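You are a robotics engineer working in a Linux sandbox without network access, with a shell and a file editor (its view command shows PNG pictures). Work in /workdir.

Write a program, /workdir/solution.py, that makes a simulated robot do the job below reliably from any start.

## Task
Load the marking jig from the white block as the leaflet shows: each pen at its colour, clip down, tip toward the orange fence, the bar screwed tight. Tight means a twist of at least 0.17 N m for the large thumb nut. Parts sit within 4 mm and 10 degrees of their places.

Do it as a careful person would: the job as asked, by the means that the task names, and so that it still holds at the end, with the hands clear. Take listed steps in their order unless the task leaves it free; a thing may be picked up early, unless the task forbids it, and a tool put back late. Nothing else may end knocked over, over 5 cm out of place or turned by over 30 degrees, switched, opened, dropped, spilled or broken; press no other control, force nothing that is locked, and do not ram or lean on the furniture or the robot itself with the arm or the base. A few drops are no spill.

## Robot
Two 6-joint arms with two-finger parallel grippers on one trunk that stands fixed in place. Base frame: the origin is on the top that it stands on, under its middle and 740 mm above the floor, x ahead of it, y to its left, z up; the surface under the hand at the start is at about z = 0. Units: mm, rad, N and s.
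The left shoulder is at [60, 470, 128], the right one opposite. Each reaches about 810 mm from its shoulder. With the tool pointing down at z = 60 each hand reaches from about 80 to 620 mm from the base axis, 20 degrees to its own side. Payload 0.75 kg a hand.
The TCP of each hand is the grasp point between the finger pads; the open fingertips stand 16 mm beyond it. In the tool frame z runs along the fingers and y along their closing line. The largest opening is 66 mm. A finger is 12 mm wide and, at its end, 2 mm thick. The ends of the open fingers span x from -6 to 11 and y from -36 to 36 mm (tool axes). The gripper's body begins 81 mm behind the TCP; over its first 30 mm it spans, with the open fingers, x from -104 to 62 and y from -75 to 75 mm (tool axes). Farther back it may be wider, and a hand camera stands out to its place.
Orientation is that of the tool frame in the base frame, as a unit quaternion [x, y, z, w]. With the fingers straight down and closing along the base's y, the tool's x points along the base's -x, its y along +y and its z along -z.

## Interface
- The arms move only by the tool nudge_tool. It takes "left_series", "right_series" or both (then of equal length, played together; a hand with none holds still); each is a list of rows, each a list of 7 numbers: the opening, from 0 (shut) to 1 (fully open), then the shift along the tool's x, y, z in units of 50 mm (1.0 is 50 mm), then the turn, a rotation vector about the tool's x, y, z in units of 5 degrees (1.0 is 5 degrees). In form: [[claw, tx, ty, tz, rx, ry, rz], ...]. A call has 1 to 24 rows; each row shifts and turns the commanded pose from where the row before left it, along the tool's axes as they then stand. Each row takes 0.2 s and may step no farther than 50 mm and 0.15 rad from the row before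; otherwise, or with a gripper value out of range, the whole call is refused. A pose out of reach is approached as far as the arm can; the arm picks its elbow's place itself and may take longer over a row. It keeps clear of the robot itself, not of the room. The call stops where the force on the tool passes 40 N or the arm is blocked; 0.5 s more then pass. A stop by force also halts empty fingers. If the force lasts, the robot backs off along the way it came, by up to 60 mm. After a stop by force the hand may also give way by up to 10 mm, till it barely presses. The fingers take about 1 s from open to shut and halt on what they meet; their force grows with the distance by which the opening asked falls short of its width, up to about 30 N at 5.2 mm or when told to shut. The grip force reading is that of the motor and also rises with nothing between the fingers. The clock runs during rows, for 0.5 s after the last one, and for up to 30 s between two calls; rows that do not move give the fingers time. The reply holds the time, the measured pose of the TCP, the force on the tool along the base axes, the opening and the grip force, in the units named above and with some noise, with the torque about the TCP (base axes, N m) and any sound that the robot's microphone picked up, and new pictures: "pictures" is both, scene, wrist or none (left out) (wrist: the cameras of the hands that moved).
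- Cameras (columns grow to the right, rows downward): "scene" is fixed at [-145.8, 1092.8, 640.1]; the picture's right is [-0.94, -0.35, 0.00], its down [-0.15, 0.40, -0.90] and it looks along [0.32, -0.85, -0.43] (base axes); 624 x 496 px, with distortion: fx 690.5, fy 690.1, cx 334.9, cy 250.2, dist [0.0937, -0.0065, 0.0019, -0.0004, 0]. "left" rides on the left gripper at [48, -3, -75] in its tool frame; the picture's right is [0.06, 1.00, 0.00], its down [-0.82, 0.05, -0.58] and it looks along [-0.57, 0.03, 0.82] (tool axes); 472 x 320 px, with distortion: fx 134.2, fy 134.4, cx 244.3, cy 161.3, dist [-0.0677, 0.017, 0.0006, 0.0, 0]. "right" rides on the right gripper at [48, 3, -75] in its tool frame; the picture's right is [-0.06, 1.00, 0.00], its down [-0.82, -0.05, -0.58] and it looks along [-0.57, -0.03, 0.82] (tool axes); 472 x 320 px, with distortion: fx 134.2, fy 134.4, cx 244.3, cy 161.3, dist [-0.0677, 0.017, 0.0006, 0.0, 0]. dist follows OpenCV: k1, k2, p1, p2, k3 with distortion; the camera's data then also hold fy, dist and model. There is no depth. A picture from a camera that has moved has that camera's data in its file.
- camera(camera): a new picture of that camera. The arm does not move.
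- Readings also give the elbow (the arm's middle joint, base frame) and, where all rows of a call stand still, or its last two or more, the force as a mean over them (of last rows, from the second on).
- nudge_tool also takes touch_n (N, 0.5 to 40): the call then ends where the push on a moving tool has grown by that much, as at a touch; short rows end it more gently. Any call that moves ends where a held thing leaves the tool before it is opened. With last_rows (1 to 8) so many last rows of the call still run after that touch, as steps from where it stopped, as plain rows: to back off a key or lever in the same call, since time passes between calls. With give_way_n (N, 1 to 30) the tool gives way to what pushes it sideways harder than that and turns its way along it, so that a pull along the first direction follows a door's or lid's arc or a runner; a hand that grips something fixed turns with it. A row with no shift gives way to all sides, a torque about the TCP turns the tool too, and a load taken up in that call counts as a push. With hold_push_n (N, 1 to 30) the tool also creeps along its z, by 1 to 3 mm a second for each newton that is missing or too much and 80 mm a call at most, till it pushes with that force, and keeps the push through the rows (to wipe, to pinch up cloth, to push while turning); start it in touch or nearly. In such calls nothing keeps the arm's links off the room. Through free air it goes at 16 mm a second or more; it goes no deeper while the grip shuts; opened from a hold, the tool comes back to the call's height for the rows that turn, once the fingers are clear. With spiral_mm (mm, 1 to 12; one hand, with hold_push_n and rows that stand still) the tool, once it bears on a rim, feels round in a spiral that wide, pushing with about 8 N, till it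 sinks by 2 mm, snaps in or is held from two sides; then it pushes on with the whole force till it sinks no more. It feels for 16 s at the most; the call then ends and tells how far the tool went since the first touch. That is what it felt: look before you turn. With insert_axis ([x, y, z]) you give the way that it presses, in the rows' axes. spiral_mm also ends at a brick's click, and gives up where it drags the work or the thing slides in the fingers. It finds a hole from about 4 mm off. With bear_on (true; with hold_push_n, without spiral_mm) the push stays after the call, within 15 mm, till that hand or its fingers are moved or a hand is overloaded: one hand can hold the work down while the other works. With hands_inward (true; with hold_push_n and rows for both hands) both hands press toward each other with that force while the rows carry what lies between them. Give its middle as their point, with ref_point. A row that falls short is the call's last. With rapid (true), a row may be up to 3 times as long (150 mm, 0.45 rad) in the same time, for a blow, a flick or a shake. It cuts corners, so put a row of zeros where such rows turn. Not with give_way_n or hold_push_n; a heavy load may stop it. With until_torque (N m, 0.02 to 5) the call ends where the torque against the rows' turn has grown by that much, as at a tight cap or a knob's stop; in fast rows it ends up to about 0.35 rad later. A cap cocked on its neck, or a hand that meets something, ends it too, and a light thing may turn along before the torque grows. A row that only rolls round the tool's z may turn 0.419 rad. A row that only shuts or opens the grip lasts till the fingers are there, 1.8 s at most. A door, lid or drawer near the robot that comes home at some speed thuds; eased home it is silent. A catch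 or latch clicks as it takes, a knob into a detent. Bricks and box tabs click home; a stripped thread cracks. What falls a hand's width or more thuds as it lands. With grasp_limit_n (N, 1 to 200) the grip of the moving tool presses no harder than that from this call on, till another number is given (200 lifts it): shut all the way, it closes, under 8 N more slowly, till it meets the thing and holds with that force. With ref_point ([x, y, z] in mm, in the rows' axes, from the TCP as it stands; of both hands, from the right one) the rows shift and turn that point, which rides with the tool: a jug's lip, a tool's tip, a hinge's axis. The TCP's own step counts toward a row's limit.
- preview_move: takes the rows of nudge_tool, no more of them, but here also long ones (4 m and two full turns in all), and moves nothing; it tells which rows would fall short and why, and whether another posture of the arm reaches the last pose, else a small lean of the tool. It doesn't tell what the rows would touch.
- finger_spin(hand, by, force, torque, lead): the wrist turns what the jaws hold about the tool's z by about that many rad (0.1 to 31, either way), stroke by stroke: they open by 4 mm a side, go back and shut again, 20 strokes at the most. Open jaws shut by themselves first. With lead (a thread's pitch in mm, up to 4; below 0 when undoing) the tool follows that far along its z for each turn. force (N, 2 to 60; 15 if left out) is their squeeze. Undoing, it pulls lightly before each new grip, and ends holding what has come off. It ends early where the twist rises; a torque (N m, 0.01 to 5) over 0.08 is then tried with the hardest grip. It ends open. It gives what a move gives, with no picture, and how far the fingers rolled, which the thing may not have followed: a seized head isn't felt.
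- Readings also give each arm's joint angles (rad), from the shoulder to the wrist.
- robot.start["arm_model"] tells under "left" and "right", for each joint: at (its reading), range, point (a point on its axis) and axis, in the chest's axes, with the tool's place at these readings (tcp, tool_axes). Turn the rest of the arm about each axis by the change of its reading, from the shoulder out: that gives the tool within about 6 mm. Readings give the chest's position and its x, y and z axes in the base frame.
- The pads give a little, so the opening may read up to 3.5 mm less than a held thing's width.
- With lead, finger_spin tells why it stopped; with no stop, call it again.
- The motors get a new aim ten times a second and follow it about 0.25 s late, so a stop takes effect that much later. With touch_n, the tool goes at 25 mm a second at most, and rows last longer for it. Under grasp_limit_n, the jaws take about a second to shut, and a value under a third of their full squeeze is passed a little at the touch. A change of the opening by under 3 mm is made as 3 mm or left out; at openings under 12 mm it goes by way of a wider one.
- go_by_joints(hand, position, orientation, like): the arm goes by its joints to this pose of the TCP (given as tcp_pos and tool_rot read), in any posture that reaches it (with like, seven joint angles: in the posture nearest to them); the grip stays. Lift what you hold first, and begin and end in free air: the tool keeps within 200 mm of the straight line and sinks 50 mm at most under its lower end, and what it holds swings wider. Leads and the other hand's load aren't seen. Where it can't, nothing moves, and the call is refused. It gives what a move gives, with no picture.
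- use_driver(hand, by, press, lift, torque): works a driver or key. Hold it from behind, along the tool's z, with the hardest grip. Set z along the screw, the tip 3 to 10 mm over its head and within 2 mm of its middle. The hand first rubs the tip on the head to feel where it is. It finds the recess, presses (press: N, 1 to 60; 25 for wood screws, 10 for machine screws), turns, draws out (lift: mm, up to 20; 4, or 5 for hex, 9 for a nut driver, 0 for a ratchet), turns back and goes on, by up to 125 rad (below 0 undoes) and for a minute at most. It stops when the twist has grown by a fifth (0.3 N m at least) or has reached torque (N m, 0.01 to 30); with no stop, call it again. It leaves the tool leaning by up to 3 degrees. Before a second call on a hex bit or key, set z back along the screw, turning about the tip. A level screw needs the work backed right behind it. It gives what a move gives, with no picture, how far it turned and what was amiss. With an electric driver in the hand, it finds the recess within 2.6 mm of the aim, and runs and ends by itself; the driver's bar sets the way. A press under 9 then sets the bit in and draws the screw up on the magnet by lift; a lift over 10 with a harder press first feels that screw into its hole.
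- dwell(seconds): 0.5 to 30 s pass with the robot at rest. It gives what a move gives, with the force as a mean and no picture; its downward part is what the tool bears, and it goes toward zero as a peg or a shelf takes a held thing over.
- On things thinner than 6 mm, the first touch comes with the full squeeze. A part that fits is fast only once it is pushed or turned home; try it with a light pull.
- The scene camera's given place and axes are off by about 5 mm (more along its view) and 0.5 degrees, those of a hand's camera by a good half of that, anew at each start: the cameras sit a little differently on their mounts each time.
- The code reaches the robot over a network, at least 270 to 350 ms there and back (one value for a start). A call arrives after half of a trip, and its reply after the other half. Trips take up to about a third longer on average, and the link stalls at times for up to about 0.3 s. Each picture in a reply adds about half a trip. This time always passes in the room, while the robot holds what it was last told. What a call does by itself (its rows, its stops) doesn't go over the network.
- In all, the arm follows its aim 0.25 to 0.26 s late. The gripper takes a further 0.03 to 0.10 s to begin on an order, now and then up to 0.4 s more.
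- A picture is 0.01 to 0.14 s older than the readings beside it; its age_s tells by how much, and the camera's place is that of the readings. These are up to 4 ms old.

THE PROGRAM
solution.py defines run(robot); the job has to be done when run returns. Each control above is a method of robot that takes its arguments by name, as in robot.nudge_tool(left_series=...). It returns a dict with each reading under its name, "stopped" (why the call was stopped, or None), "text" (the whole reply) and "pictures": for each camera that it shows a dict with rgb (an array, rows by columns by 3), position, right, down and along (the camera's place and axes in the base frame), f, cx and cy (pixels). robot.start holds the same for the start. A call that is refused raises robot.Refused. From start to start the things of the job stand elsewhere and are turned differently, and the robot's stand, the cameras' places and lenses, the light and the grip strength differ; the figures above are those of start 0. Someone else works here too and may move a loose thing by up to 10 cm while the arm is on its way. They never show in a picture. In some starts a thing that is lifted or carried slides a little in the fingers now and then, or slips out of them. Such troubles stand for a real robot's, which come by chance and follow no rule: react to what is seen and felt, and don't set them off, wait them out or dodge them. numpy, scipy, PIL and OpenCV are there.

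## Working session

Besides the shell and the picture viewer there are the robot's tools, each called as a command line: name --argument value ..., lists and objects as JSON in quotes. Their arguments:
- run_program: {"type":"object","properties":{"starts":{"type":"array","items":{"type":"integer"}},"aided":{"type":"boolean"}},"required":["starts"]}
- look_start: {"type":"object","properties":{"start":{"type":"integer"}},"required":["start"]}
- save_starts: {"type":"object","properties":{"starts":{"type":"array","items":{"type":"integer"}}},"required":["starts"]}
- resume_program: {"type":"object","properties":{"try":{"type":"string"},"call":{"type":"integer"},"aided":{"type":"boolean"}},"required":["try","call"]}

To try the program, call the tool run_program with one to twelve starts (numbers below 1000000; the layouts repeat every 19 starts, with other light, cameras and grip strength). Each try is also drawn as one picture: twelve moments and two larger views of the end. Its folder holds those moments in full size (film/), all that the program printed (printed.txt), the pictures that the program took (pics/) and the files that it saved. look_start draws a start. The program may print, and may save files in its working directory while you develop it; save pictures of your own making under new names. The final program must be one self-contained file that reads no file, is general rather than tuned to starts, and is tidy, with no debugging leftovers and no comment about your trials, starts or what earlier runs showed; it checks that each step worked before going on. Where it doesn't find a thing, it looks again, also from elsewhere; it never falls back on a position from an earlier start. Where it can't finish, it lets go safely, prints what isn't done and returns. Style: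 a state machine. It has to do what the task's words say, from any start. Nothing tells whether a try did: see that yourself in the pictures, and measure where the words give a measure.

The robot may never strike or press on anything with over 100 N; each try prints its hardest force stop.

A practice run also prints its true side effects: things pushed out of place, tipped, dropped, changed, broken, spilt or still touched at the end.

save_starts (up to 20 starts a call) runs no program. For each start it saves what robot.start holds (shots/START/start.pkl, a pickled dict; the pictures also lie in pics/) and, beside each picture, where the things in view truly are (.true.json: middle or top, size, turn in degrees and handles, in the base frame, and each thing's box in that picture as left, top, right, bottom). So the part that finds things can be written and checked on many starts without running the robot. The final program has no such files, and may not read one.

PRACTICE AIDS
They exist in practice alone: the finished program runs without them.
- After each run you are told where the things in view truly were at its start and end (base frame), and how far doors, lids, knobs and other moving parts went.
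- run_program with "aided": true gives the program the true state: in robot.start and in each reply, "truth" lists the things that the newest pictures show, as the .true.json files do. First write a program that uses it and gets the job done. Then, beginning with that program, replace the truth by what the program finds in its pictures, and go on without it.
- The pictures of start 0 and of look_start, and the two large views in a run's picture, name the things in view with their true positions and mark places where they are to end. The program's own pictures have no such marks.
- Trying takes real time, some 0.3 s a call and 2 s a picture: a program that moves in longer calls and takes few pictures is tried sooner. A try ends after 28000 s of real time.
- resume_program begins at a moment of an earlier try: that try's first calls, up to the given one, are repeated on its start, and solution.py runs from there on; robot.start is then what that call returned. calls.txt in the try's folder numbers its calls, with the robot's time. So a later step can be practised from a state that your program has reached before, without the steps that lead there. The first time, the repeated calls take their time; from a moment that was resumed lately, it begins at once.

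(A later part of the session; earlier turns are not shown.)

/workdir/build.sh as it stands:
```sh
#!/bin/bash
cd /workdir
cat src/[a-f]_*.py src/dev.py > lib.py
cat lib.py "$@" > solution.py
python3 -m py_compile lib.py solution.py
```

```bash
cd /workdir; cat src/a_geometry.py src/b_station.py
```

```text
"""Loads the marking jig: ten pens from the white block, then the clamp bar, then the two nuts.

All places are in the station frame, which is fixed to the jig: x runs from the colour strip to the
orange fence, y towards the white block, z up from the table. Each hand finds that frame with its
own camera by matching the edges of a solid model. Units are mm, rad, N and s.
"""
import contextlib
import copy
import itertools
from collections import Counter

import cv2
import numpy as np
from scipy.ndimage import gaussian_filter1d
from scipy.spatial.transform import Rotation

X, Y, Z = np.eye(3)
DEG = np.pi / 180


class Trouble(Exception):
    """A step did not work out."""


# ----------------------------------------------------------------------------- geometry

def unit(v):
    v = np.asarray(v, float)
    return v / np.maximum(np.linalg.norm(v, axis=-1, keepdims=True), 1e-12)


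def turn(vector):
    """Rotation matrix of a rotation vector."""
    return cv2.Rodrigues(np.asarray(vector, float))[0]


def heading(angle):
    return np.array([np.cos(angle), np.sin(angle), 0.0])


def wrap(angle, period=2 * np.pi):
    return (angle + period / 2) % period - period / 2


def spread(shift, angle):
    """Covariance of a pose from the deviations of its place (mm) and its turn (degrees)."""
    return np.diag(np.r_[np.ones(3) * shift, np.ones(3) * angle * DEG] ** 2)


class Pose:
    """A frame: its origin p and its axes, the columns of R."""

    def __init__(self, p, R=np.eye(3)):
        self.p = np.array(p, float)
        self.R = np.array(R, float)

    @staticmethod
    def from_axes(p, x, z):
        """The frame with this z axis whose x axis lies nearest to x."""
        z = unit(z)
        y = unit(np.cross(z, x))
        return Pose(p, np.array([np.cross(y, z), y, z]).T)

    def __matmul__(self, other):
        return Pose(self.p + self.R @ other.p, self.R @ other.R)

    def inverse(self):
        return Pose(-self.R.T @ self.p, self.R.T)

    def outer(self, points):
        return np.asarray(points, float) @ self.R.T + self.p

    def inner(self, points):
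        return (np.asarray(points, float) - self.p) @ self.R

    def moved(self, shift):
        return Pose(self.p + shift, self.R)

    def nudged(self, step):
        """Shifted by step[:3] and turned about its own origin by step[3:], in the outer axes."""
        return Pose(self.p + step[:3], turn(step[3:]) @ self.R)

    def minus(self, other):
        """The step that nudges the other pose onto this one."""
        return np.r_[self.p - other.p, Rotation.from_matrix(self.R @ other.R.T).as_rotvec()]


class Camera:
    """One picture with its lens, its pose and a mask of the pixels that are not hidden."""

    def __init__(self, picture):
        u, _, v = np.linalg.svd(np.array([picture[k] for k in ("right", "down", "along")], float).T)
        self.pose = Pose(picture["position"], u @ v)
        self.focal = np.array([picture["f"], picture["fy"]], float)
        self.centre = np.array([picture["cx"], picture["cy"]], float)
        self.dist = np.array(picture["dist"], float)
        self.rgb = np.asarray(picture["rgb"], np.float32)
        self.mask = np.ones(self.rgb.shape[:2], np.float32)

    def at(self, pose):
        other = copy.copy(self)
        other.pose = pose
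        return other

    def distort(self, xy):
        k1, k2, p1, p2, k3 = self.dist
        x, y = xy[..., 0], xy[..., 1]
        r2 = x * x + y * y
        gain = 1 + r2 * (k1 + r2 * (k2 + r2 * k3))
        return np.stack([x * gain + 2 * p1 * x * y + p2 * (r2 + 2 * x * x),
                         y * gain + p1 * (r2 + 2 * y * y) + 2 * p2 * x * y], -1)

    def project(self, points):
        local = self.pose.inner(points)
        depth = np.maximum(local[..., 2:], np.linalg.norm(local[..., :2], axis=-1, keepdims=True) / 3 + 1e-6)
        return self.distort(local[..., :2] / depth) * self.focal + self.centre

    def rays(self, pixels):
        seen = (np.asarray(pixels, float) - self.centre) / self.focal
        xy = seen.copy()
        for _ in range(25):
            xy += 0.6 * (seen - self.distort(xy))
        return unit(np.concatenate([xy, np.ones_like(xy[..., :1])], -1) @ self.pose.R.T)

    def on_level(self, pixels, z):
        rays = self.rays(pixels)
        return self.pose.p + rays * (z - self.pose.p[2]) / rays[..., 2:]

    def read(self, pixels):
        """Colours at these pixels, and for each 1 where it is in plain view, else 0."""
        pixels = np.asarray(pixels, np.float32)
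        shape = pixels.shape[:-1]
        grid = np.clip(pixels, -9, 9999).reshape(-1, shape[-1], 2)
        colours = cv2.remap(self.rgb, grid, None, cv2.INTER_CUBIC, borderMode=cv2.BORDER_REPLICATE)
        return colours.reshape(shape + (3,)), cv2.remap(self.mask, grid, None, cv2.INTER_NEAREST).reshape(shape)

    def hide(self, outline, margin=4):
        """Masks the inside of a closed outline in space."""
        outline = np.asarray(outline, float)
        share = np.linspace(0, 1, 8, endpoint=False)[:, None]
        points = outline[:, None] + share * (np.roll(outline, -1, 0) - outline)[:, None]
        polygon = [self.project(points.reshape(-1, 3)).round().astype(np.int32)]
        self.mask = self.mask.copy()
        cv2.fillPoly(self.mask, polygon, 0)
        cv2.polylines(self.mask, polygon, True, 0, 2 * margin)

    def hide_prism(self, prism, margin=4):
        local = self.pose.inner(prism.corners)
        if local[:, 2].min() > 1:
            hull = cv2.convexHull((local[:, :2] / local[:, 2:]).astype(np.float32), returnPoints=False)
            self.hide(prism.corners[hull[:, 0]], margin)


# ----------------------------------------------------------------------------- solid models

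PAINT = dict(table=(205, 198, 203), plate=(112, 108, 120), white=(250, 243, 238), orange=(225, 120, 45),
             blue=(50, 80, 180), red=(205, 45, 55), green=(45, 140, 70), black=(50, 47, 50),
             grey=(165, 160, 170), steel=(150, 145, 152), chrome=(200, 192, 190),
             brass=(175, 135, 62), bar=(60, 58, 62), hole=(12, 12, 12),
             yellow=(228, 185, 42))
UNSHADED = ("blue", "red", "green", "black", "grey", "chrome", "brass")


class Prism:
    """A convex polygon swept along a vector and scaled. Its edges are "all", "top" (the far face's) or "none"."""

    def __init__(self, base, sweep, paint, edges="all", taper=1.0):
        near = np.array(base, float)
        far, following = near + sweep + (taper - 1) * (near - near.mean(0)), np.roll(near, -1, 0)
        self.corners = np.vstack([near, far])
        normals = unit(np.vstack([np.cross(following - near, far - near), [np.cross(*(near[1:3] - near[0]))] * 2]))
        anchors = np.vstack([near, near[:1], far[:1]])
        self.normals = normals * np.sign(((anchors - self.corners.mean(0)) * normals).sum(1))[:, None]
        self.offsets = (self.normals * anchors).sum(1)
        self.paint = paint
        lines = np.concatenate([np.stack(ends, 1) for ends in
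                                ((far, np.roll(far, -1, 0)), (near, following), (near, far))])
        self.edges = lines[:dict(all=len(lines), top=len(near), none=0)[edges]]

    def placed(self, pose):
        other = copy.copy(self)
        other.corners, other.edges = pose.outer(self.corners), pose.outer(self.edges)
        other.normals = self.normals @ pose.R.T
        other.offsets = self.offsets + other.normals @ pose.p
        return other


def box(xs, ys, zs, paint, edges="all"):
    base = [(xs[i], ys[j], zs[0]) for i, j in ((0, 0), (1, 0), (1, 1), (0, 1))]
    return Prism(base, Z * (zs[1] - zs[0]), paint, edges)


def post(x, y, radius, zs, paint, edges="all", sides=12, taper=1.0):
    radius *= 2 / (1 + np.cos(np.pi / sides))
    base = [(x, y, zs[0]) + radius * heading(2 * np.pi * i / sides) for i in range(sides)]
    return Prism(base, Z * (zs[1] - zs[0]), paint, edges, taper)


class Edges:
    """Points on edges as a camera should see them, with the change of colour across each (0: any)."""

    def __init__(self, camera, points, directions, contrast=None):
        self.camera, self.points, self.contrast = camera, points, contrast
        self.pixels = camera.project(points)
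        self.along = unit(camera.project(points + 0.1 * unit(directions)) - self.pixels)
        self.across = self.along[:, ::-1] * (-1, 1)

    def subset(self, keep):
        other = copy.copy(self)
        for name in ("points", "pixels", "along", "across", "contrast"):
            setattr(other, name, getattr(self, name)[keep])
        return other

    def slopes(self, pivot):
        """How far each edge moves across itself as all points shift and turn about the pivot."""
        gradient = np.stack([((self.camera.project(self.points + 0.05 * axis) - self.pixels) * self.across).sum(1)
                             for axis in (X, Y, Z)], 1) / 0.05
        return np.c_[gradient, np.cross(self.points - pivot, gradient)]

    def responses(self, reach):
        """Offsets across the edges, half a pixel apart, and how well the picture steps there."""
        offsets = np.arange(-reach, reach + 0.1, 0.5)
        line = self.pixels[:, None] + offsets[:, None] * self.across[:, None]
        reads = [self.camera.read(line + k * self.along[:, None]) for k in (-1, 0, 1)]
        steps = gaussian_filter1d(sum(r[0] for r in reads) / 3, 1.2, axis=1, order=1, mode="nearest") * 2
        signed = (steps * unit(self.contrast)[:, None]).sum(2)
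        return offsets, np.where(self.contrast.any(1)[:, None], signed, np.linalg.norm(steps, axis=2)) / np.sqrt(3) * reads[1][1]


class Solids:
    """Prisms that hide one another; only those of `subject` give edges."""

    def __init__(self, subject, others=()):
        prisms = list(subject) + list(others)
        counts = [len(p.normals) for p in prisms]
        self.normals = np.vstack([p.normals for p in prisms]).astype(np.float32)
        self.offsets = np.concatenate([p.offsets for p in prisms]).astype(np.float32)
        self.first = np.cumsum([0] + counts[:-1])
        self.owner = np.repeat(np.arange(len(prisms)), counts)
        self.low, self.high = (np.array([end(p.corners, 0) for p in prisms]) for end in (np.min, np.max))
        shade = np.interp(self.normals[:, 2], [-1, 0, 0.7, 1], [0.4, 0.6, 0.88, 1])
        shade[np.array([p.paint in UNSHADED for p in prisms])[self.owner]] = 0.95
        self.colours = np.array([PAINT[p.paint] for p in prisms])[self.owner] * shade[:, None]
        self.lines = np.concatenate([p.edges for p in subject])
        self.line_owner = np.repeat(np.arange(len(subject)), [len(p.edges) for p in subject])

    def cast(self, origin, rays):
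        """For each ray the distance to the first prism, that prism and the face it meets."""
        slant = rays.astype(np.float32) @ self.normals.T
        slant[np.abs(slant) < 1e-7] = 1e-7
        reach = (self.offsets - origin.astype(np.float32) @ self.normals.T) / slant
        entries = np.where(slant < 0, reach, -1e9)
        enter = np.maximum.reduceat(entries, self.first, 1)
        leave = np.minimum.reduceat(np.where(slant > 0, reach, 1e9), self.first, 1)
        enter = np.where((enter <= leave) & (enter > 0), enter, 1e9)
        prism = enter.argmin(1)
        return enter.min(1), prism, np.where(self.owner == prism[:, None], entries, -2e9).argmax(1)

    def heights(self, places):
        """Height of the surface at each place; what stands higher than the block is left aside."""
        return np.maximum(50 - self.cast(places * (1, 1, 0) + 50 * Z, np.tile(-Z, (len(places), 1)))[0], 0)

    def clearance(self, points):
        """A lower bound of each point's distance from the prisms, 30 at most; below 0 inside one."""
        near = ((points.min(0) < self.high + 30) & (points.max(0) > self.low - 30)).all(1)[self.owner]
        first = np.flatnonzero(np.diff(self.owner[near], prepend=-1))
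        heights = self.normals[near] @ points.T.astype(np.float32) - self.offsets[near, None]
        return np.maximum.reduceat(heights, first).min(0, initial=30)

    def edges(self, camera, gap):
        """The visible edges that stand out, sampled about `gap` pixels apart."""
        eye = camera.pose.p
        starts, spans = self.lines[:, 0], self.lines[:, 1] - self.lines[:, 0]
        ranges = np.maximum(np.linalg.norm(starts + spans / 2 - eye, axis=1), 30)
        counts = np.minimum(np.linalg.norm(spans, axis=1) * camera.focal[0] / ranges / gap + 0.7, 80).astype(int)
        line = np.repeat(np.arange(len(counts)), counts)
        share = (np.arange(len(line)) - np.repeat(np.cumsum(counts) - counts, counts) + 0.5) / counts[line]
        points = starts[line] + share[:, None] * spans[line]
        pixels = camera.project(points)
        keep = (camera.read(pixels)[1] > 0) & (np.abs(pixels / camera.mask.shape[::-1] - 0.5) < 0.488).all(1)
        line, points = line[keep], points[keep]
        edges = Edges(camera, points, spans[line])
        ranges = np.linalg.norm(points - eye, axis=1)
        hits = [self.cast(eye, camera.rays(edges.pixels + k * edges.across)) for k in (-1.3, -0.15, 0.15, 1.3)]
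        own = [(prism == self.line_owner[line]) & (np.abs(far - ranges) < 3) for far, prism, _ in hits[1:3]]
        unhidden = np.minimum(hits[1][0], hits[2][0]) > ranges - 3
        colours = [self.colours[face] for _, _, face in hits]
        edges.contrast = colours[2] - colours[1]
        size = np.linalg.norm(edges.contrast, axis=1) / np.sqrt(3)
        even = np.maximum(np.abs(colours[0] - colours[1]), np.abs(colours[3] - colours[2])).max(1) < 0.4 * size
        return edges.subset((own[0] | own[1]) & unhidden & even & (size > 28)
                            & (np.maximum(hits[0][0], hits[3][0]) < 1e8))


class Match:
    """Finds the rigid step that lays model edges on a picture's edges.

    `sample(step, gap)` gives the edges after a step and the pivot that they turn about. The result is
    `step` with its covariance `cov`, the number of edge points `count` and the share `good` that fit.
    """

    def __init__(self, sample, prior, reach=0):
        self.step, self.cov, self.count, self.good = np.zeros(6), prior, 0, 0.0
        self.prior = prior
        if reach:
            self.search(*sample(self.step, 7), reach)
        for width in (3, 1.5, 1):
            self.refine(*sample(self.step, 4), width)

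    def search(self, edges, pivot, reach):
        """Random search over the prior, narrowing from blurred to sharp responses."""
        if len(edges.points) < 8:
            return
        slopes = edges.slopes(pivot)
        offsets, responses = edges.responses(reach)
        responses = np.clip(responses / 12, 0, 1)
        chance, cov = np.random.default_rng(0), self.prior
        for blur in (6, 4, 2.6, 1.6):
            ridges = (gaussian_filter1d(responses, blur, axis=1, mode="constant")
                      - 0.7 * gaussian_filter1d(responses, 3 * blur, axis=1, mode="constant"))
            steps = np.vstack([self.step, self.step + chance.normal(size=(3000, 6)) @ np.linalg.cholesky(cov).T])
            columns = np.clip(((steps @ slopes.T + reach) * 2).round().astype(int), 0, len(offsets) - 1)
            best = steps[np.argsort(-ridges[np.arange(len(slopes)), columns].mean(1))[:25]]
            self.step, cov = best[0], np.cov(best.T) + 1e-3 * self.prior

    def refine(self, edges, pivot, width):
        """Robust least squares on the strongest response near each edge point."""
        self.count, self.good = len(edges.points), 0.0
        if self.count < 8:
            return
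        slopes = edges.slopes(pivot)
        offsets, responses = edges.responses(7)
        inner = responses[:, 1:-1]
        peaks = np.sqrt(np.abs(inner)) * ((inner >= responses[:, :-2]) & (inner > responses[:, 2:]) & (inner > 3.5))
        rows, stiffness, step = np.arange(self.count), np.linalg.inv(self.prior), np.zeros(6)
        for _ in range(5):
            scores = peaks * np.exp(-0.5 * ((offsets[1:-1] - (slopes @ step)[:, None]) / width) ** 2)
            k = scores.argmax(1) + 1
            a, b, c = responses[rows, k - 1], responses[rows, k], responses[rows, k + 1]
            misses = offsets[k] + 0.25 * (a - c) / np.minimum(a - 2 * b + c, -1e-6) - slopes @ step
            weights = 4 * (scores.max(1) > 0) * np.clip(b / 15, 0, 1) / (1 + (misses / (0.35 * width)) ** 2)
            self.cov = np.linalg.inv((slopes.T * weights) @ slopes + stiffness)
            step += self.cov @ ((slopes.T * weights) @ misses - stiffness @ (self.step + step))
        self.step = self.step + step
        self.edges, self.fits = edges, (np.abs(misses) < 0.7) & (weights > 0)
        self.good = self.fits.mean()


def locate_camera(camera, sample, prior, reach):
    """Corrects the camera's pose by the edges that `sample(camera, gap)` gives."""
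    def view(step, gap):
        seen = camera.at(camera.pose.nudged(-step))
        return sample(seen, gap), seen.pose.p

    match = Match(view, prior, reach)
    return camera.at(camera.pose.nudged(-match.step)), match


def locate_thing(camera, shape, pose, others, prior, reach):
    """Corrects the pose of a thing of this shape that lies among other prisms."""
    def view(step, gap):
        place = pose.nudged(step)
        return Solids([p.placed(place) for p in shape], others).edges(camera, gap * 0.6), place.p

    match = Match(view, prior, reach)
    return pose.nudged(match.step), match


# ----------------------------------------------------------------------------- the station

COLOURS = ("blue", "red", "green", "grey", "black")     # in the order in which the leaflet loads them
PLATE_TOP = 11.8
SLOT_Y = 117.0 - 26.0 * np.arange(10)
STRIP_X = 220.2
WALL_X, FENCE_X = 239.1, 384.3
STUDS = {"left": np.array([347.1, 147.0, 0]), "right": np.array([347.1, -147.0, 0])}
STUD_SHOULDER, STUD_TOP = 34.0, 58.0
BLOCK_TOP = 47.6
HOLES = [np.array([261.0 + 42 * column, y, 0]) for y in (231.0, 279.0) for column in range(5)]
PEN_RADIUS, PEN_HALF = 5.9, 70.0
PEN_STANDING_Z, PEN_LYING_Z = 76.0, 27.4
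PEN_SHOULDER_Z = 134.0
BAR_SEAT = np.array([347.1, 0, 41.0])
BAR_HALF, NUT_HALF = 5.8, 7.5
TAPE_Y = (-307.4, -292.0)


def fixtures():
    """The table with its tape, the jig, the block, the bar's rest and the nuts' tray."""
    parts = [box((-300, 900), (-900, 560), (-5, 0), "table", "none"),
             box((209.7, 396.7), (-159.5, 159.5), (0, PLATE_TOP), "plate"),
             box((233.3, WALL_X), (-130.5, 130.5), (PLATE_TOP, 29.2), "white"),
             box((FENCE_X, 392.2), (-130.5, 130.5), (PLATE_TOP, 34), "orange"),
             box((211, 229.5), (-130.3, 130.3), (PLATE_TOP, PLATE_TOP + 0.2), "white", "top"),
             box((235.1, 455.2), (209.8, 300.1), (0, BLOCK_TOP), "white"),
             box((40, 500), TAPE_Y, (0, 0.1), "yellow", "top"),
             box((245.3, 354.9), (-239.6, -200.1), (0, 7.7), "white"),
             box((438.1, 481.9), (-129.8, 129.8), (0, 5.5), "white")]
    parts += [box((438.1, 481.9), (y - 5.8, y + 5.8), (5.5, 15.6), "white") for y in (110, -110)]
    parts += [post(x, -220, 2.2, (7.7, 20), "steel", "none", 6) for x in (270, 330)]
    tooth = np.array([(-11, PLATE_TOP), (-11, 22.1), (-4.1, 29.1), (4.1, 29.1), (11, 22.1), (11, PLATE_TOP)])
    half_tooth = np.vstack([tooth[:3], [(0.9, 29.1), (0.9, PLATE_TOP)]])
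    outlines = [tooth + (y - 13, 0) for y in SLOT_Y[:-1]]
    outlines += [(half_tooth + (130, 0)) * (side, 1) for side in (1, -1)]
    for near, far in ((269.2, 283.2), (341.0, 353.1)):
        parts += [Prism([(near, y, z) for y, z in outline], X * (far - near), "white") for outline in outlines]
    for x, y, _ in STUDS.values():
        parts.append(post(x, y, 6.8, (PLATE_TOP, STUD_SHOULDER), "steel"))
        parts.append(post(x, y, 3, (STUD_SHOULDER, STUD_TOP), "steel", "none", 8))
        parts += [post(screw, np.sign(y) * 148, 4.9, (PLATE_TOP, 14), "black", sides=10) for screw in (225.2, 382.1)]
    return parts


def pen_shape(colour):
    """A pen about its middle, with z towards its tip and x towards its clip."""
    return [post(0, 0, PEN_RADIUS, (-55.7, 50.5), colour), post(0, 0, 2.7, (-PEN_HALF, -58.7), "chrome", sides=6),
            post(0, 0, 5.6, (-58.7, -55.7), "chrome", "none", 8), post(0, 0, 5.4, (50.5, PEN_HALF), "chrome", sides=8, taper=0.25)]


# The bar about its middle, with y along it; the nut about its middle, with its collar towards -z.
BAR = [box((-9.8, 9.8), (-159.6, 159.6), (-5.6, 6), "bar")] + [post(0, y, 3.5, (6, 6.1), "hole", "top", 8) for y in (147, -147)]
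NUT = [post(0, 0, 12.3, (-3.5, 7.5), "brass", sides=16), post(0, 0, 8.3, (-7.5, -3.5), "brass"),
       post(0, 0, 3, (-7.6, 7.6), "hole", sides=8)]
SHAPES = dict(bar=BAR, nut=NUT, pen=pen_shape("grey"), **{colour: pen_shape(colour) for colour in COLOURS})


def standing(hole, clip):
    """Pose of a pen that stands in this hole with its clip at this heading."""
    return Pose.from_axes(HOLES[hole] + Z * PEN_STANDING_Z, heading(clip), -Z)


def lying(slot):
    """Pose of a pen that lies in this slot as the leaflet shows."""
    return Pose.from_axes((FENCE_X - PEN_HALF - 2.3, SLOT_Y[slot], PEN_LYING_Z), -Z, X)


def upright(place):
    """Pose of a nut whose collar rests on this place."""
    return Pose(place + Z * NUT_HALF)


def balanced(camera):
    """The camera's colours with the cast taken out, so that the table comes out at 1."""
    bright = camera.rgb[camera.mask > 0]
    bright = bright[bright.sum(1) >= np.percentile(bright.sum(1), 55)]
    return np.median(bright, 0)


def tints(colours):
    """How strongly each balanced colour is orange, blue, red or green, from 0 to 1."""
    r, g, b = np.moveaxis(colours / (colours.max(-1, keepdims=True) + 0.08), -1, 0)
    return {name: np.clip(value, 0, 1) for name, value in dict(
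        orange=np.minimum((g - b - 0.08) * 8, (r - g - 0.2) * 8), blue=(b - np.maximum(r, g) - 0.15) * 6,
        red=np.minimum((r - g - 0.3) * 6, (b - g + 0.16) * 12), green=(g - np.maximum(r, b) - 0.12) * 6).items()}


def rough_station(camera):
    """Pose of the station as this camera has it, by the fence, the dark plate and the coloured strip."""
    cell, middle = 4.0, np.array([305.0, 0, 20])
    steps = np.arange(-110, 111) * cell
    grid = np.stack(np.meshgrid(steps, steps, [0.0], indexing="ij"), -1)[:, :, 0]
    patch = np.s_[68:153, 68:153]
    x, y, _ = np.moveaxis(grid[patch] + middle, -1, 0)
    wanted = [(abs(x - 388) < 8) & (abs(y) < 130), (abs(x - STRIP_X) < 10) & (abs(y) < 130),
              (abs(x - 312) < 24) & (abs(y) < 155) | (abs(x - 254) < 10) & (abs(y) < 155)]
    wanted = [(w / w.sum()).astype(np.float32) for w in wanted]
    white, best = balanced(camera), (-1.0, None)
    for yaw in np.arange(-32, 33, 4) * DEG:
        frame = Pose(middle, turn(Z * yaw))
        colours, visible = camera.read(camera.project(frame.outer(grid)))
        tint = tints(colours / white)
        shade = (colours / white).mean(-1)
        found = [2 * tint["orange"], 1.5 * (tint["blue"] + tint["red"] + tint["green"]),
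                 0.5 * ((shade < 0.75) & (shade > 0.15))]
        score = sum(cv2.matchTemplate((f * visible).astype(np.float32), w, cv2.TM_CCORR) for f, w in zip(found, wanted))
        i, j = np.unravel_index(score.argmax(), score.shape)
        if score[i, j] > best[0]:
            best = score[i, j], frame @ Pose(np.array([i - 68, j - 68, 0]) * cell - middle)
    return best[1]


class Thing:
    """A pen, the bar or a nut. Its seat is ("hole", n), ("slot", n), ("stud", side), ("studs", 0) or None."""

    def __init__(self, kind, pose, colour=None, seat=None):
        self.kind, self.pose, self.colour, self.seat = kind, pose, colour, seat

    def prisms(self, pose=None):
        return [prism.placed(pose or self.pose) for prism in SHAPES[self.colour or self.kind]]


class Station:
    """What is known of the things at the station."""

    def __init__(self):
        self.fixtures = fixtures()
        self.strip = []                     # colour that each slot asks for
        self.things = []                    # loose things whose place is known and that no hand holds
        self.easel = Pose((466, 0, 0))      # foot of the leaflet's easel; until it is seen, as near as it can be

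    def all(self, kind):
        return [thing for thing in self.things if thing.kind == kind]

    def at(self, *seat):
        return next((thing for thing in self.things if thing.seat == seat), None)

    def fixed(self):
        patches = [box((STRIP_X - 6.8, STRIP_X + 6.8), (y - 9.8, y + 9.8), (PLATE_TOP, PLATE_TOP + 0.3),
                       colour.replace("grey", "table"), "top") for y, colour in zip(SLOT_Y, self.strip)]
        return self.fixtures + patches

    def loose(self, but=None):
        return [prism for thing in self.things if thing is not but for prism in thing.prisms()]

    def prisms(self, but=None):
        return self.fixed() + self.loose(but)

    def obstacles(self, but=None):
        """All that a hand must keep off, with the neighbouring station and both leaflets."""
        wedge = np.array([(0, 0, 0), (204, 0, 280), (330, 0, 0)])
        return self.prisms(but) + [Prism(wedge - Y * 330, Y * 660, "white").placed(self.easel),
                                   Prism(wedge + (466, -340, 0), Y * -500, "white"),
                                   box((120, 520), (-800, -338), (0, 30), "white"),
                                   box((120, 520), (-800, -375), (0, 110), "white")]

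    def locate(self, camera, prior, reach):
        return locate_camera(camera, Solids(self.fixed(), self.loose()).edges, prior, reach)

    def find(self, camera):
        """Locates a camera that knows nothing of where the station stands."""
        camera = camera.at(rough_station(camera).inverse() @ camera.pose)
        orbit = np.eye(6)
        orbit[:3, 3:] = np.cross(np.eye(3), camera.pose.p - (305, 0, 20)).T
        fits = []
        for shift in (0, 20, -20, 40, -40):     # the teeth repeat, so a fit may be a slot off
            seen = camera.at(camera.pose.moved(Y * shift))
            for prior in (spread(7, 3), spread(3, 1.5)):
                seen, match = self.locate(seen, orbit @ prior @ orbit.T, 24)
            fits.append((seen, match))
        return max(fits, key=lambda fit: fit[1].good * fit[1].count ** 0.25)
```

```bash
cd /workdir; cat src/c_arm.py src/dev.py
```

```text
# ----------------------------------------------------------------------------- the arms

JOINT_POINTS = np.array([[0, 0, 0], [0, 0, 0], [59.55, 0, 300], [59.55, 0, 500], [59.55, 0, 600], [59.55, 0, 705]])
STRETCHED_TCP = np.array([59.55, 0, 799.8])
MOVING_JOINTS = [0, 1, 3, 4, 5, 6]
JOINT_LOW = np.array([-3.03, -1.79, 0.06, -3.03, -1.81, -3.03])
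JOINT_HIGH = np.array([3.03, 1.2, 3.08, 3.03, 2.18, 3.03])
FULL_OPENING = 66.0
CAMERA_MOUNTS = {"left": Pose((47.58, -2.75, -74.49), turn((-0.4898, -0.4612, 1.4597))),
                 "right": Pose((47.62, 2.89, -75.85), turn((-0.469, -0.4977, 1.5746)))}
# One finger in the tool frame, y counted from its pad: sharp edges of its outline, and all that it hides.
FINGER_EDGES = [((9.91, 2.65, 11.54), (16.99, 20.87, -26.44), 14), ((1.07, -0.01, 15.98), (6.99, 0.16, 16.45), 3),
                ((-22.83, 6.05, -43.39), (-2.13, 0.27, 12.54), 20), ((25.36, 17.45, -43.83), (25.66, 22.73, -43.68), 4)]
FINGER_OUTLINE = np.array([(-0.9, 0, 15.8), (9, 0.2, 16.6), (18.4, 24.5, -34), (26, 25.4, -43.6), (26, 26, -50),
                           (22, 27, -57), (20, 28, -69), (0, 28, -85), (-25, 0, -85), (-25.3, 3, -58), (-25.3, 6.7, -50)])


def lattice(corners, gap=12.0):
    """Points about `gap` apart on all lines between these corners."""
    corners = np.asarray(corners, float)
    points = np.vstack([np.linspace(a, b, int(np.linalg.norm(a - b) / gap) + 2)
                        for i, a in enumerate(corners) for b in corners[:i]])
    return points[np.unique((points / (0.6 * gap)).round(), axis=0, return_index=True)[1]]


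def block_points(xs, ys, zs):
    return lattice([(x, y, z) for x in xs for y in ys for z in zs], 20)


FINGER_POINTS = np.vstack([lattice([(-1, 0, 16), (9, 0, 16), (9, 2, 16), (-1, 2, 16), (18, 25, -34), (-20, 22, -36)], 7),
                           block_points((-25, 26), (5, 27), (-43, -70))])
HAND_POINTS = np.vstack([block_points((-25, 25), (-75, 75), (-72, -105)), block_points((46, 66), (-12, 12), (-74, -94)),
                         block_points((-108, -50), (-21, 21), (-95, -138)), block_points((-30, 30), (-30, 30), (-110, -225))])
POLE = [post(0, 0, 53, (0, 52), "black"), post(0, 0, 43, (52, 115), "black"),
        Prism([25 * heading(k * np.pi / 4) + Z * 100 for k in range(8)], np.array([-200, 0, 600]), "black")]


def hand_points(opening):
    finger = FINGER_POINTS + Y * opening / 2
    return np.vstack([finger, finger * (1, -1, 1), HAND_POINTS])


class Chain:
    """Kinematics of one arm in the base frame."""

    def __init__(self, side):
        self.sign = -1 if side == "left" else 1
        self.shoulder = np.array([60, -470 * self.sign, 128.0])
        self.axes = np.array([Z * self.sign, Y, Y, Z * self.sign, Y, Z * self.sign])

    def links(self, q):
        """Pose of the tool, and a point on each joint's axis with that axis."""
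        link, points, axes = Pose(self.shoulder), [], []
        for axis, point, angle in zip(self.axes, JOINT_POINTS, q):
            points.append(link.outer(point))
            axes.append(link.R @ axis)
            rotation = turn(axis * angle)
            link = link @ Pose(point - rotation @ point, rotation)
        return link @ Pose(STRETCHED_TCP), np.array(points), np.array(axes)

    def tool(self, q):
        return self.links(q)[0]

    def jacobian(self, q):
        tool, points, axes = self.links(q)
        return np.vstack([np.cross(axes, tool.p - points).T, axes.T])

    def joints(self, tool):
        """Joint angles for this pose, with the elbow up and the wrist bent down; None if it is too far."""
        wrist = tool.outer((0, 0, -199.8)) - self.shoulder
        upper, kink = np.hypot(59.55, 300), np.arctan2(59.55, 300)
        bend = (wrist @ wrist - upper ** 2 - 300 ** 2) / (600 * upper)
        if abs(bend) > 0.995:
            return None
        bend, bearing = np.arccos(bend), np.arctan2(wrist[1], wrist[0])
        lift = (np.arctan2(np.hypot(*wrist[:2]), wrist[2]) - kink
                - np.arctan2(300 * np.sin(bend), upper + 300 * np.cos(bend)))
        forearm = turn(Z * bearing) @ turn(Y * (lift + bend + kink))
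        a, b, c = Rotation.from_matrix(forearm.T @ tool.R).as_euler("ZYZ")
        return np.array([self.sign * bearing, lift, bend + kink, self.sign * a, b, self.sign * c])


def joint_gap(a, b):
    """Roughly how far the hand moves between two sets of joint angles."""
    return np.linalg.norm((a - b) * (450, 450, 400, 200, 220, 100))


def find_way(start, goal, clear, lifts):
    """Corners of a clear way in joint space: from either end grows a tree, first straight up, then at random."""
    chance = np.random.default_rng(0)
    low = np.maximum(np.minimum(start, goal) - (0.2, 0.6, 0.6, 0.3, 0.4, 0.1), JOINT_LOW)
    high = np.minimum(np.maximum(start, goal) + (0.2, 0.1, 0.1, 0.3, 0.4, 0.1), JOINT_HIGH)
    trees = [[start]], [[goal]]
    way = [start, goal] if clear(start, goal) else None
    for k in range(1200):
        if way:
            break
        own, other, seeds = trees[k % 2], trees[1 - k % 2], lifts[k % 2]
        wish = seeds[k // 2] if k // 2 < len(seeds) and seeds[k // 2] is not None else chance.uniform(low, high)
        branch = min(own, key=lambda path: joint_gap(path[-1], wish))
        node = branch[-1] + (wish - branch[-1]) * min(1, 150 / joint_gap(branch[-1], wish))
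        if clear(branch[-1], node):
            own.append(branch + [node])
            back = min(other, key=lambda path: joint_gap(path[-1], node))
            if clear(node, back[-1]):
                way = (own[-1] + back[::-1])[::1 - 2 * (k % 2)]
    for _ in range(2 if way and len(way) > 2 else 0):
        rest, way = [way[0]] + [q for a, b in zip(way, way[1:]) for q in ((a + b) / 2, b)], []
        while rest:
            far = next((k for k in range(len(rest) - 1, 0, -1) if clear(way[0], rest[k])), 0) if way else 0
            way, rest = [rest[far]] + way, rest[far + 1:]
    return way


class Arm:
    """An arm that learns from its camera where it truly is, and from its readings how it trails its aim."""

    STRAY = spread(0.9, 0.25)       # what fixed joint offsets leave unexplained

    def __init__(self, robot, side, station):
        self.robot, self.side, self.station, self.chain = robot, side, station, Chain(side)
        self.note(robot.start)
        self.aim = self.q.copy()
        self.opening = self.width
        self.mount = CAMERA_MOUNTS[side]
        # Shift of the base, offsets of the six joints, and the stray of the tool near the last picture.
        self.error = np.zeros(15)
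        self.error_cov = np.diag(np.r_[150, 150, 3, 0.3, [0.05] * 5, [0] * 6] ** 2)
        self.error_cov[9:, 9:] = self.STRAY
        self.seen_at = self.q.copy()
        self.oriented = self.located = False    # whether any picture, and the last one, showed where the station is
        self.friction = np.array([[-0.0025, -0.085, -0.013, -0.003, -0.008, -0.003],
                                  [0.0025, 0.0, 0.005, 0.003, 0.003, 0.003]])
        self.direction = np.zeros(6)
        self.load, self.held = None, None       # the thing in the fingers, and its pose in the tool frame

    def call(self, control, **arguments):
        try:
            return getattr(self.robot, control)(**arguments)
        except self.robot.Refused as refusal:
            raise Trouble(f"{control} was refused: {refusal}") from refusal

    def note(self, reply):
        self.q = np.array(reply[self.side + "_joint angles"])[MOVING_JOINTS]
        read = Pose(reply[self.side + "_tcp_pos"], Rotation.from_quat(reply[self.side + "_tool_rot"]).as_matrix())
        jacobian = self.chain.jacobian(self.q)[:3]
        self.q += np.linalg.solve(jacobian.T @ jacobian + 300 ** 2 * np.eye(6),
                                  jacobian.T @ (read.p - self.chain.tool(self.q).p))
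        self.width = reply[self.side + "_gripper_width"]
        self.reply = reply

    # ---- where the tool truly is

    def nearness(self, q):
        return np.exp(-np.linalg.norm(q - self.seen_at) / 1.2)

    def pose(self, q=None):
        q = self.q if q is None else q
        return self.chain.tool(q + self.error[3:9]).moved(self.error[:3]).nudged(self.error[9:] * self.nearness(q))

    def solve(self, pose):
        """The joint readings at which the tool truly has this pose; None if there are none."""
        stray = np.zeros(6)
        for _ in range(3):
            q = self.chain.joints(pose.nudged(-stray).moved(-self.error[:3]))
            if q is None:
                return None
            q = q - self.error[3:9]
            stray = self.error[9:] * self.nearness(q)
        return q if (q > JOINT_LOW).all() and (q < JOINT_HIGH).all() else None

    def picture(self):
        """A new picture, posed in the tool frame, with the fingers masked."""
        camera = Camera(self.call("camera", camera=self.side)["pictures"][self.side]).at(self.mount)
        for side in (1, -1):
            camera.hide((FINGER_OUTLINE + Y * self.width / 2) * (1, side, 1), 3)
        camera.hide([(0, -90, -69), (0, 90, -69), (0, 90, -110), (0, -90, -110)])
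        return camera

    def fit_mount(self, camera):
        """Finds where the camera sits on the hand from the outline of the fingers."""
        points, directions = [], []
        for start, end, count in FINGER_EDGES:
            for side in (1, -1):
                points += list((np.linspace(start, end, count) + Y * self.width / 2) * (1, side, 1))
                directions += [np.subtract(start, end) * (side, 1, side)] * count
        points, directions = np.array(points), np.array(directions)
        self.mount = locate_camera(camera.at(CAMERA_MOUNTS[self.side]),
                                   lambda seen, _: Edges(seen, points, directions, np.ones_like(points)),
                                   spread(2.5, 0.25), 30)[0].pose

    def sensitivity(self):
        """How the camera's pose changes with each part of the error."""
        lever = np.eye(6)
        lever[:3, 3:] = np.cross(np.eye(3), self.pose().R @ self.mount.p).T
        return lever @ np.hstack([np.eye(6)[:, :3], self.chain.jacobian(self.q + self.error[3:9]), np.eye(6)])

    def forget(self):
        """Lets the stray fade by how far the arm has gone since the last picture."""
        fade = np.r_[np.ones(9), np.full(6, 0.95 * self.nearness(self.q))]
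        self.error, self.error_cov = self.error * fade, self.error_cov * np.outer(fade, fade)
        self.error_cov[9:, 9:] += (1 - fade[-1] ** 2) * self.STRAY
        self.seen_at = self.q.copy()

    def learn(self, camera, cov):
        """Iterated Kalman update of the error from a located camera."""
        before = self.error.copy()
        for _ in range(4):
            slopes = self.sensitivity()
            gain = self.error_cov @ slopes.T @ np.linalg.inv(slopes @ self.error_cov @ slopes.T + cov)
            self.error = before + gain @ (camera.pose.minus(self.pose() @ self.mount) + slopes @ (self.error - before))
        self.error_cov = self.error_cov - gain @ slopes @ self.error_cov

    def look(self):
        """Takes a picture, corrects the arm by the station in it, and returns it posed in the station frame."""
        camera = self.picture()
        plain = camera.mask
        for prism in self.carried():
            camera.hide_prism(prism)
        self.forget()
        camera = camera.at(self.pose() @ self.mount)
        if not self.oriented:
            located, match = self.station.find(camera)
        else:
            slopes = self.sensitivity()
            located, match = self.station.locate(camera, 3 * slopes @ self.error_cov @ slopes.T + spread(0.5, 0.15), 16)
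        self.located = match.count >= 50 and match.good >= 0.5
        trace(self, camera, located, match)
        if self.located:
            self.oriented = True
            self.learn(located, 2 * match.cov + spread(0.12, 0.03))
        camera = camera.at(self.pose() @ self.mount)
        camera.mask = plain
        return camera

    # ---- moving

    def trail(self, q, direction):
        """How far the aim must lead each joint that moves in this direction."""
        reach = np.hypot(*(self.chain.tool(q).outer((0, 0, -100)) - self.chain.shoulder)[:2]) / 1000
        scale = np.array([1, reach, 1, 1, 1, 1])
        return np.where(direction > 0, self.friction[1], np.where(direction < 0, self.friction[0], 0)) * scale, scale

    def rows(self, aims):
        """Rows of nudge_tool that lead the aim through these joint angles."""
        rows, last = [], self.chain.tool(self.aim)
        for aim in aims:
            pose = self.chain.tool(aim)
            step = (last.inverse() @ pose).minus(Pose(np.zeros(3)))
            rows.append([min(self.opening / FULL_OPENING, 1), *(step[:3] / 50), *(step[3:] / (5 * DEG))])
            last = pose
        return [[float(value) for value in row] for row in rows]

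    def strides(self, a, b):
        """How many rows it takes from one aim to the next."""
        step = self.chain.tool(b).minus(self.chain.tool(a))
        return int(max(np.linalg.norm(step[:3]) / 46, np.linalg.norm(step[3:]) / 0.14)) + 1

    def nudge(self, rows, aim, **options):
        """Runs rows that end at this aim; tells whether they ran to their end. Only a twist may stop them."""
        self.note(self.call("nudge_tool", **{self.side + "_series": rows}, **options))
        stopped = self.reply["stopped"]
        self.aim = (self.q if stopped else aim).copy()
        trace_move(self, aim)
        if stopped and not ("until_torque" in options and "torque" in stopped):
            self.wake()
            raise Trouble(stopped)
        return not stopped

    def send(self, aims, **options):
        aims = [q for a, b in zip([self.aim] + aims, aims) for q in np.linspace(a, b, self.strides(a, b) + 1)[1:]]
        for first in range(0, len(aims), 24):
            part = aims[first:first + 24]
            self.nudge(self.rows(part), part[-1], **options)

    def lead(self, path):
        """The aims that take the joints along a path, each leading by the friction that it meets."""
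        aims, last, lead = [], self.q, self.aim - self.q
        for q in path:
            moving = np.abs(q - last) > 0.0004
            self.direction = np.where(moving, np.sign(q - last), self.direction)
            lead = np.where(moving, self.trail(q, self.direction)[0], lead)
            aims.append(q + lead)
            last = q
        return aims

    def paced(self, corners, pace):
        """Joint angles row by row along straight lines in joint space, easing in and out."""
        fine = np.vstack([corners[0]] + [np.linspace(a, b, 9)[1:] for a, b in zip(corners, corners[1:])])
        poses = [self.chain.tool(q) for q in fine]
        steps = np.array([b.minus(a) for a, b in zip(poses, poses[1:])])
        cost = np.max([np.linalg.norm(steps[:, :3], axis=1) / pace, np.abs(np.diff(fine, axis=0)).max(1) / 0.15,
                       np.linalg.norm(steps[:, 3:], axis=1) / 0.125], axis=0)
        cost = np.r_[0, np.cumsum(cost + 1e-9)]
        count = int(np.ceil(cost[-1])) + 2
        speed = np.minimum(np.minimum(np.arange(count) + 1, np.arange(count, 0, -1)), 2.5)
        marks = np.cumsum(speed) / speed.sum() * cost[-1]
        return np.array([np.interp(marks, cost, joint) for joint in fine.T]).T

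    def reach(self, pose):
        q = self.solve(pose)
        if q is None:
            raise Trouble(f"the {self.side} hand cannot reach {pose.p.round()}")
        return q

    def travel(self, corners, pace=30):
        """Goes through these joint angles and learns the friction from where it comes to rest."""
        path = self.paced([self.q] + list(corners), pace)
        aims = self.lead(path)
        self.send(aims + aims[-1:])
        scale = self.trail(self.q, self.direction)[1]
        telling = (path[-1] - path[max(len(path) - 6, 0)]) * self.direction > 0.012
        for j in np.flatnonzero(telling & (np.abs(self.q - path[-1]) < 0.03)):
            row = int(self.direction[j] > 0)
            self.friction[row, j] += 0.15 * ((self.aim[j] - self.q[j]) / scale[j] - self.friction[row, j])

    def carried(self):
        return self.load.prisms(self.held) if self.load else []

    def outline(self):
        """Points on the hand and its load in the tool frame."""
        return np.vstack([hand_points(max(self.opening, self.width))] + [lattice(p.corners, 8) for p in self.carried()])

    def obstacles(self, but=None):
        return Solids(self.station.obstacles(but) + [p.placed(Pose(self.error[:3])) for p in POLE])

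    def ease(self, *poses):
        """How far the joints stay from their limits and from awkward postures at these poses."""
        qs = [self.solve(pose) for pose in poses]
        if any(q is None for q in qs):
            return -1.0
        qs = np.array(qs)
        return min((qs - JOINT_LOW).min(), (JOINT_HIGH - qs).min(), qs[:, 2].min() - 0.5, qs[:, 4].min() - 0.3)

    def swing(self, pose, pace=40):
        """Goes to this pose by the joints, on a way that keeps the hand and its load clear."""
        goal, obstacles, points = self.reach(pose), self.obstacles(), self.outline()
        ends = [self.pose().outer(points), pose.outer(points)]
        spare = [np.minimum(obstacles.clearance(end), 4) - 1 for end in ends]

        def clear(a, b):
            for q in np.linspace(a, b, int(joint_gap(a, b) / 14) + 2)[::-1]:
                there = self.pose(q).outer(points)
                needed = np.min([room + 0.15 * np.linalg.norm(there - end, axis=1) for room, end in zip(spare, ends)], 0)
                if (obstacles.clearance(there) < np.minimum(needed, 22)).any():
                    return False
            return True

        lifts = [[self.solve(end.moved(Z * rise)) for rise in (20, 45, 80, 120)] for end in (self.pose(), pose)]
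        way = find_way(self.q, goal, clear, lifts)
        if way is None:
            raise Trouble(f"the {self.side} hand finds no clear way to {pose.p.round()}")
        self.travel(way[1:], pace)

    def slide(self, pose, pace=15):
        """Goes to this pose in a straight line."""
        start = self.pose()
        step = pose.minus(start)
        count = int(np.linalg.norm(step * (1, 1, 1, 150, 150, 150)) / 25) + 1
        self.travel([self.reach(start.nudged(step * (k + 1) / count)) for k in range(count)], pace)

    def settle(self, pose, within=(1.0, 1.0, 1.5), degrees=(1.2, 1.2, 1.2), tries=6):
        """Nudges the tool until it is this near to the pose, along and about the station's axes."""
        goal, weights = self.reach(pose), 1 / np.r_[within, np.multiply(degrees, DEG)]
        for _ in range(tries):
            miss = pose.minus(self.pose())
            if (np.abs(miss * weights) < 1).all():
                break
            slopes = self.chain.jacobian(self.q) * weights[:, None]
            step = np.linalg.solve(slopes.T @ slopes + np.eye(6) / 0.03 ** 2, slopes.T @ (miss * weights))
            needed = np.linalg.norm(slopes * step, axis=0) > 0.35
            direction = np.where(needed, np.sign(step), self.direction)
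            fresh = self.q + step + self.trail(goal, direction)[0]
            pushed = np.where(direction > 0, np.maximum(fresh, self.aim + 0.5 * step), np.minimum(fresh, self.aim + 0.5 * step))
            aim = np.where(needed, pushed, self.aim)
            self.direction = direction
            self.send([aim, aim])
            trace_settle(self, pose, miss)

    def wake(self):
        """Rises a little by go_by_joints, which makes the aim known."""
        self.aim = self.q - (0, 0.04, 0, 0, 0, 0)
        tool = self.chain.tool(self.aim)
        self.note(self.call("go_by_joints", hand=self.side, position=tool.p.tolist(), like=np.insert(self.aim, 2, 0).tolist(),
                            orientation=Rotation.from_matrix(tool.R).as_quat().tolist()))

    def roll(self, angle, stride, **options):
        """Rolls the tool about its own z; tells whether it got there."""
        count = int(abs(angle) / stride) + 1
        row = [self.opening / FULL_OPENING, 0, 0, 0, 0, 0, float(angle / count / (5 * DEG))]
        for first in range(0, count, 24):
            rows = [row] * min(24, count - first)
            if not self.nudge(rows, self.aim + np.eye(6)[5] * self.chain.sign * angle * len(rows) / count, **options):
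                return False
        return True

    def overlook(self, target, distance):
        """Looks at the target from this far, as nearly from above as the arm can; None if it cannot."""
        away = unit((target - self.error[:3] - self.chain.shoulder) * (1, 1, 0))
        obstacles, points = self.obstacles(), self.outline()
        for tilt in np.arange(0, 37, 12) * DEG:
            for front in (-X, Y, -Y):
                axes = Pose.from_axes(target, front, away * np.sin(tilt) - Z * np.cos(tilt))
                pose = axes @ Pose(-self.mount.p - Z * distance)
                if self.ease(pose) > 0.08 and obstacles.clearance(pose.outer(points)).min() > 15:
                    self.swing(pose)
                    return self.look()
        return None

    # ---- holding

    def shut(self, width, force=200):
        """Shuts the fingers on a thing that should be this wide."""
        self.opening = 0
        self.send([self.aim] * 2, grasp_limit_n=force)
        if abs(self.width - width) > 3.5:
            raise Trouble(f"the {self.side} fingers shut to {self.width} mm instead of {width}")

    def open(self, opening):
        self.opening = opening
        self.send([self.aim] * 2)

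    def take(self, thing, held):
        self.station.things.remove(thing)
        self.load, self.held, thing.seat = thing, held, None

    def leave(self, opening, pose, seat=None):
        """Lets go of the load, which then has this pose."""
        self.open(opening)
        thing, self.load = self.load, None
        thing.pose, thing.seat = pose, seat
        self.station.things.append(thing)


import pickle, time
np.set_printoptions(precision=2, suppress=True, linewidth=200)
import builtins, os
say = builtins.print
def print(*a, **k):
    if os.path.exists("/workdir/build.sh") and os.getcwd().startswith("/workdir") and "runs" not in os.getcwd() and __name__ == "lib":
        return say(*a, **k)
    with open("log.txt", "a") as f: say(*a, file=f, **k)
COUNT = [0]
def overlay(camera, match=None, k=3):
    im = np.clip(camera.rgb * (0.75 + 0.25 * camera.mask[..., None]), 0, 255).astype(np.uint8)
    im = cv2.resize(im, None, fx=k, fy=k, interpolation=cv2.INTER_CUBIC)
    if match is not None and hasattr(match, "edges"):
        for p, ok in zip(match.edges.pixels, match.fits):
            cv2.circle(im, tuple((((p + .5) * k - .5) * 16).round().astype(int)), 16, (0, 255, 0) if ok else (255, 0, 255), -1, cv2.LINE_AA, 4)
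    return im[..., ::-1]
def slim(camera):
    c = copy.copy(camera); c.rgb = camera.rgb.astype(np.uint8); c.mask = camera.mask.astype(np.uint8)
    d = dict(c.__dict__); d["pose"] = (c.pose.p, c.pose.R); return d
OFFSET = np.zeros(3)
def truths(arm):
    return [dict(t, centre=np.array(t["centre"]) - OFFSET) for t in getattr(arm, "last_truth", None) or []]
def trace(arm, camera, located, match):
    COUNT[0] += 1
    tool = (located.pose @ arm.mount.inverse()).minus(camera.pose @ arm.mount.inverse())
    note = ""
    if arm.load and truths(arm):
        c = arm.pose().outer(arm.held.p)
        t = min(truths(arm), key=lambda t: np.linalg.norm(t["centre"] - c))
        note = f"HELD {t['name'][-3:]} {arm.pose().R.T @ (t['centre'] - c)} tilt {t['tilt']} yaw {t['yaw']}"
    print(f"look {COUNT[0]} {arm.side} t={arm.reply['t']:.0f} n={match.count} good={match.good:.2f} tool {tool[:3].round(1)} {(tool[3:]/DEG).round(1)}", note)
    c = copy.copy(located); c.mask = arm.last_mask
    pickle.dump(dict(cam=slim(c), side=arm.side, q=arm.q, width=arm.width, mount=(arm.mount.p, arm.mount.R), truth=truths(arm), error=arm.error, tool_before=(arm.pose().p, arm.pose().R),
                     strip=arm.station.strip, things=[(t.kind, t.pose.p, t.pose.R, t.colour, t.seat) for t in arm.station.things if t.pose],
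                     held=arm.load and (arm.load.kind, arm.held.p, arm.held.R, arm.load.colour)), open(f"look{COUNT[0]:03d}.pkl", "wb"))
def trace_settle(arm, pose, miss):
    m = pose.minus(arm.pose())
    print("      settle", miss[:3].round(1), "->", m[:3].round(1), (m[3:] / DEG).round(1))
def trace_move(arm, aim):
    r = arm.reply
    with open("moves.pkl", "ab") as f: pickle.dump(dict(side=arm.side, aim=aim, q=arm.q.copy(), dir=arm.direction.copy(), t=r["t"], F=r[arm.side + "_ft_force"], T=r[arm.side + "_torque"], stopped=r["stopped"], load=bool(arm.load), w=arm.width, text=r["text"][-200:]), f)
    if r["stopped"]: print("      STOP", r["t"], r["stopped"])
    if "heard" in r["text"] or "sound" in r["text"]: print("      SOUND", r["t"], r["text"][-160:])
def trace_state(job, state):
    if all(a.oriented for a in job.arms.values()) and not job.station.strip:
        OFFSET[:2] = (-sum(a.error[:2] for a in job.arms.values()) / 100).round() * 50
    if state.__name__ not in ("decide", "choose_pen"):
        print("==", state.__name__, "t", max(a.reply["t"] for a in job.arms.values()), "calls", CALLS[0], "cpu", round(time.process_time()), job.plan[0] if isinstance(job.plan, tuple) else "")
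CALLS = [0]
_call, _picture = Arm.call, Arm.picture
def call(self, control, **k):
    CALLS[0] += 1
    r = _call(self, control, **k)
    if control == "camera": self.last_truth = r.get("truth")
    return r
def picture(self):
    c = _picture(self); self.last_mask = c.mask; return c
Arm.call, Arm.picture = call, picture
_run = run
def run(robot):
    import traceback
    try: _run(robot)
    except Exception: print(traceback.format_exc()); say(traceback.format_exc()[-600:])
    lines = [l for l in open("log.txt") if not l.startswith((" ", "look", "=="))]
    say("".join(l[:150].rstrip() + "\n" for l in lines[:6] + lines[6:][-2:]))
```

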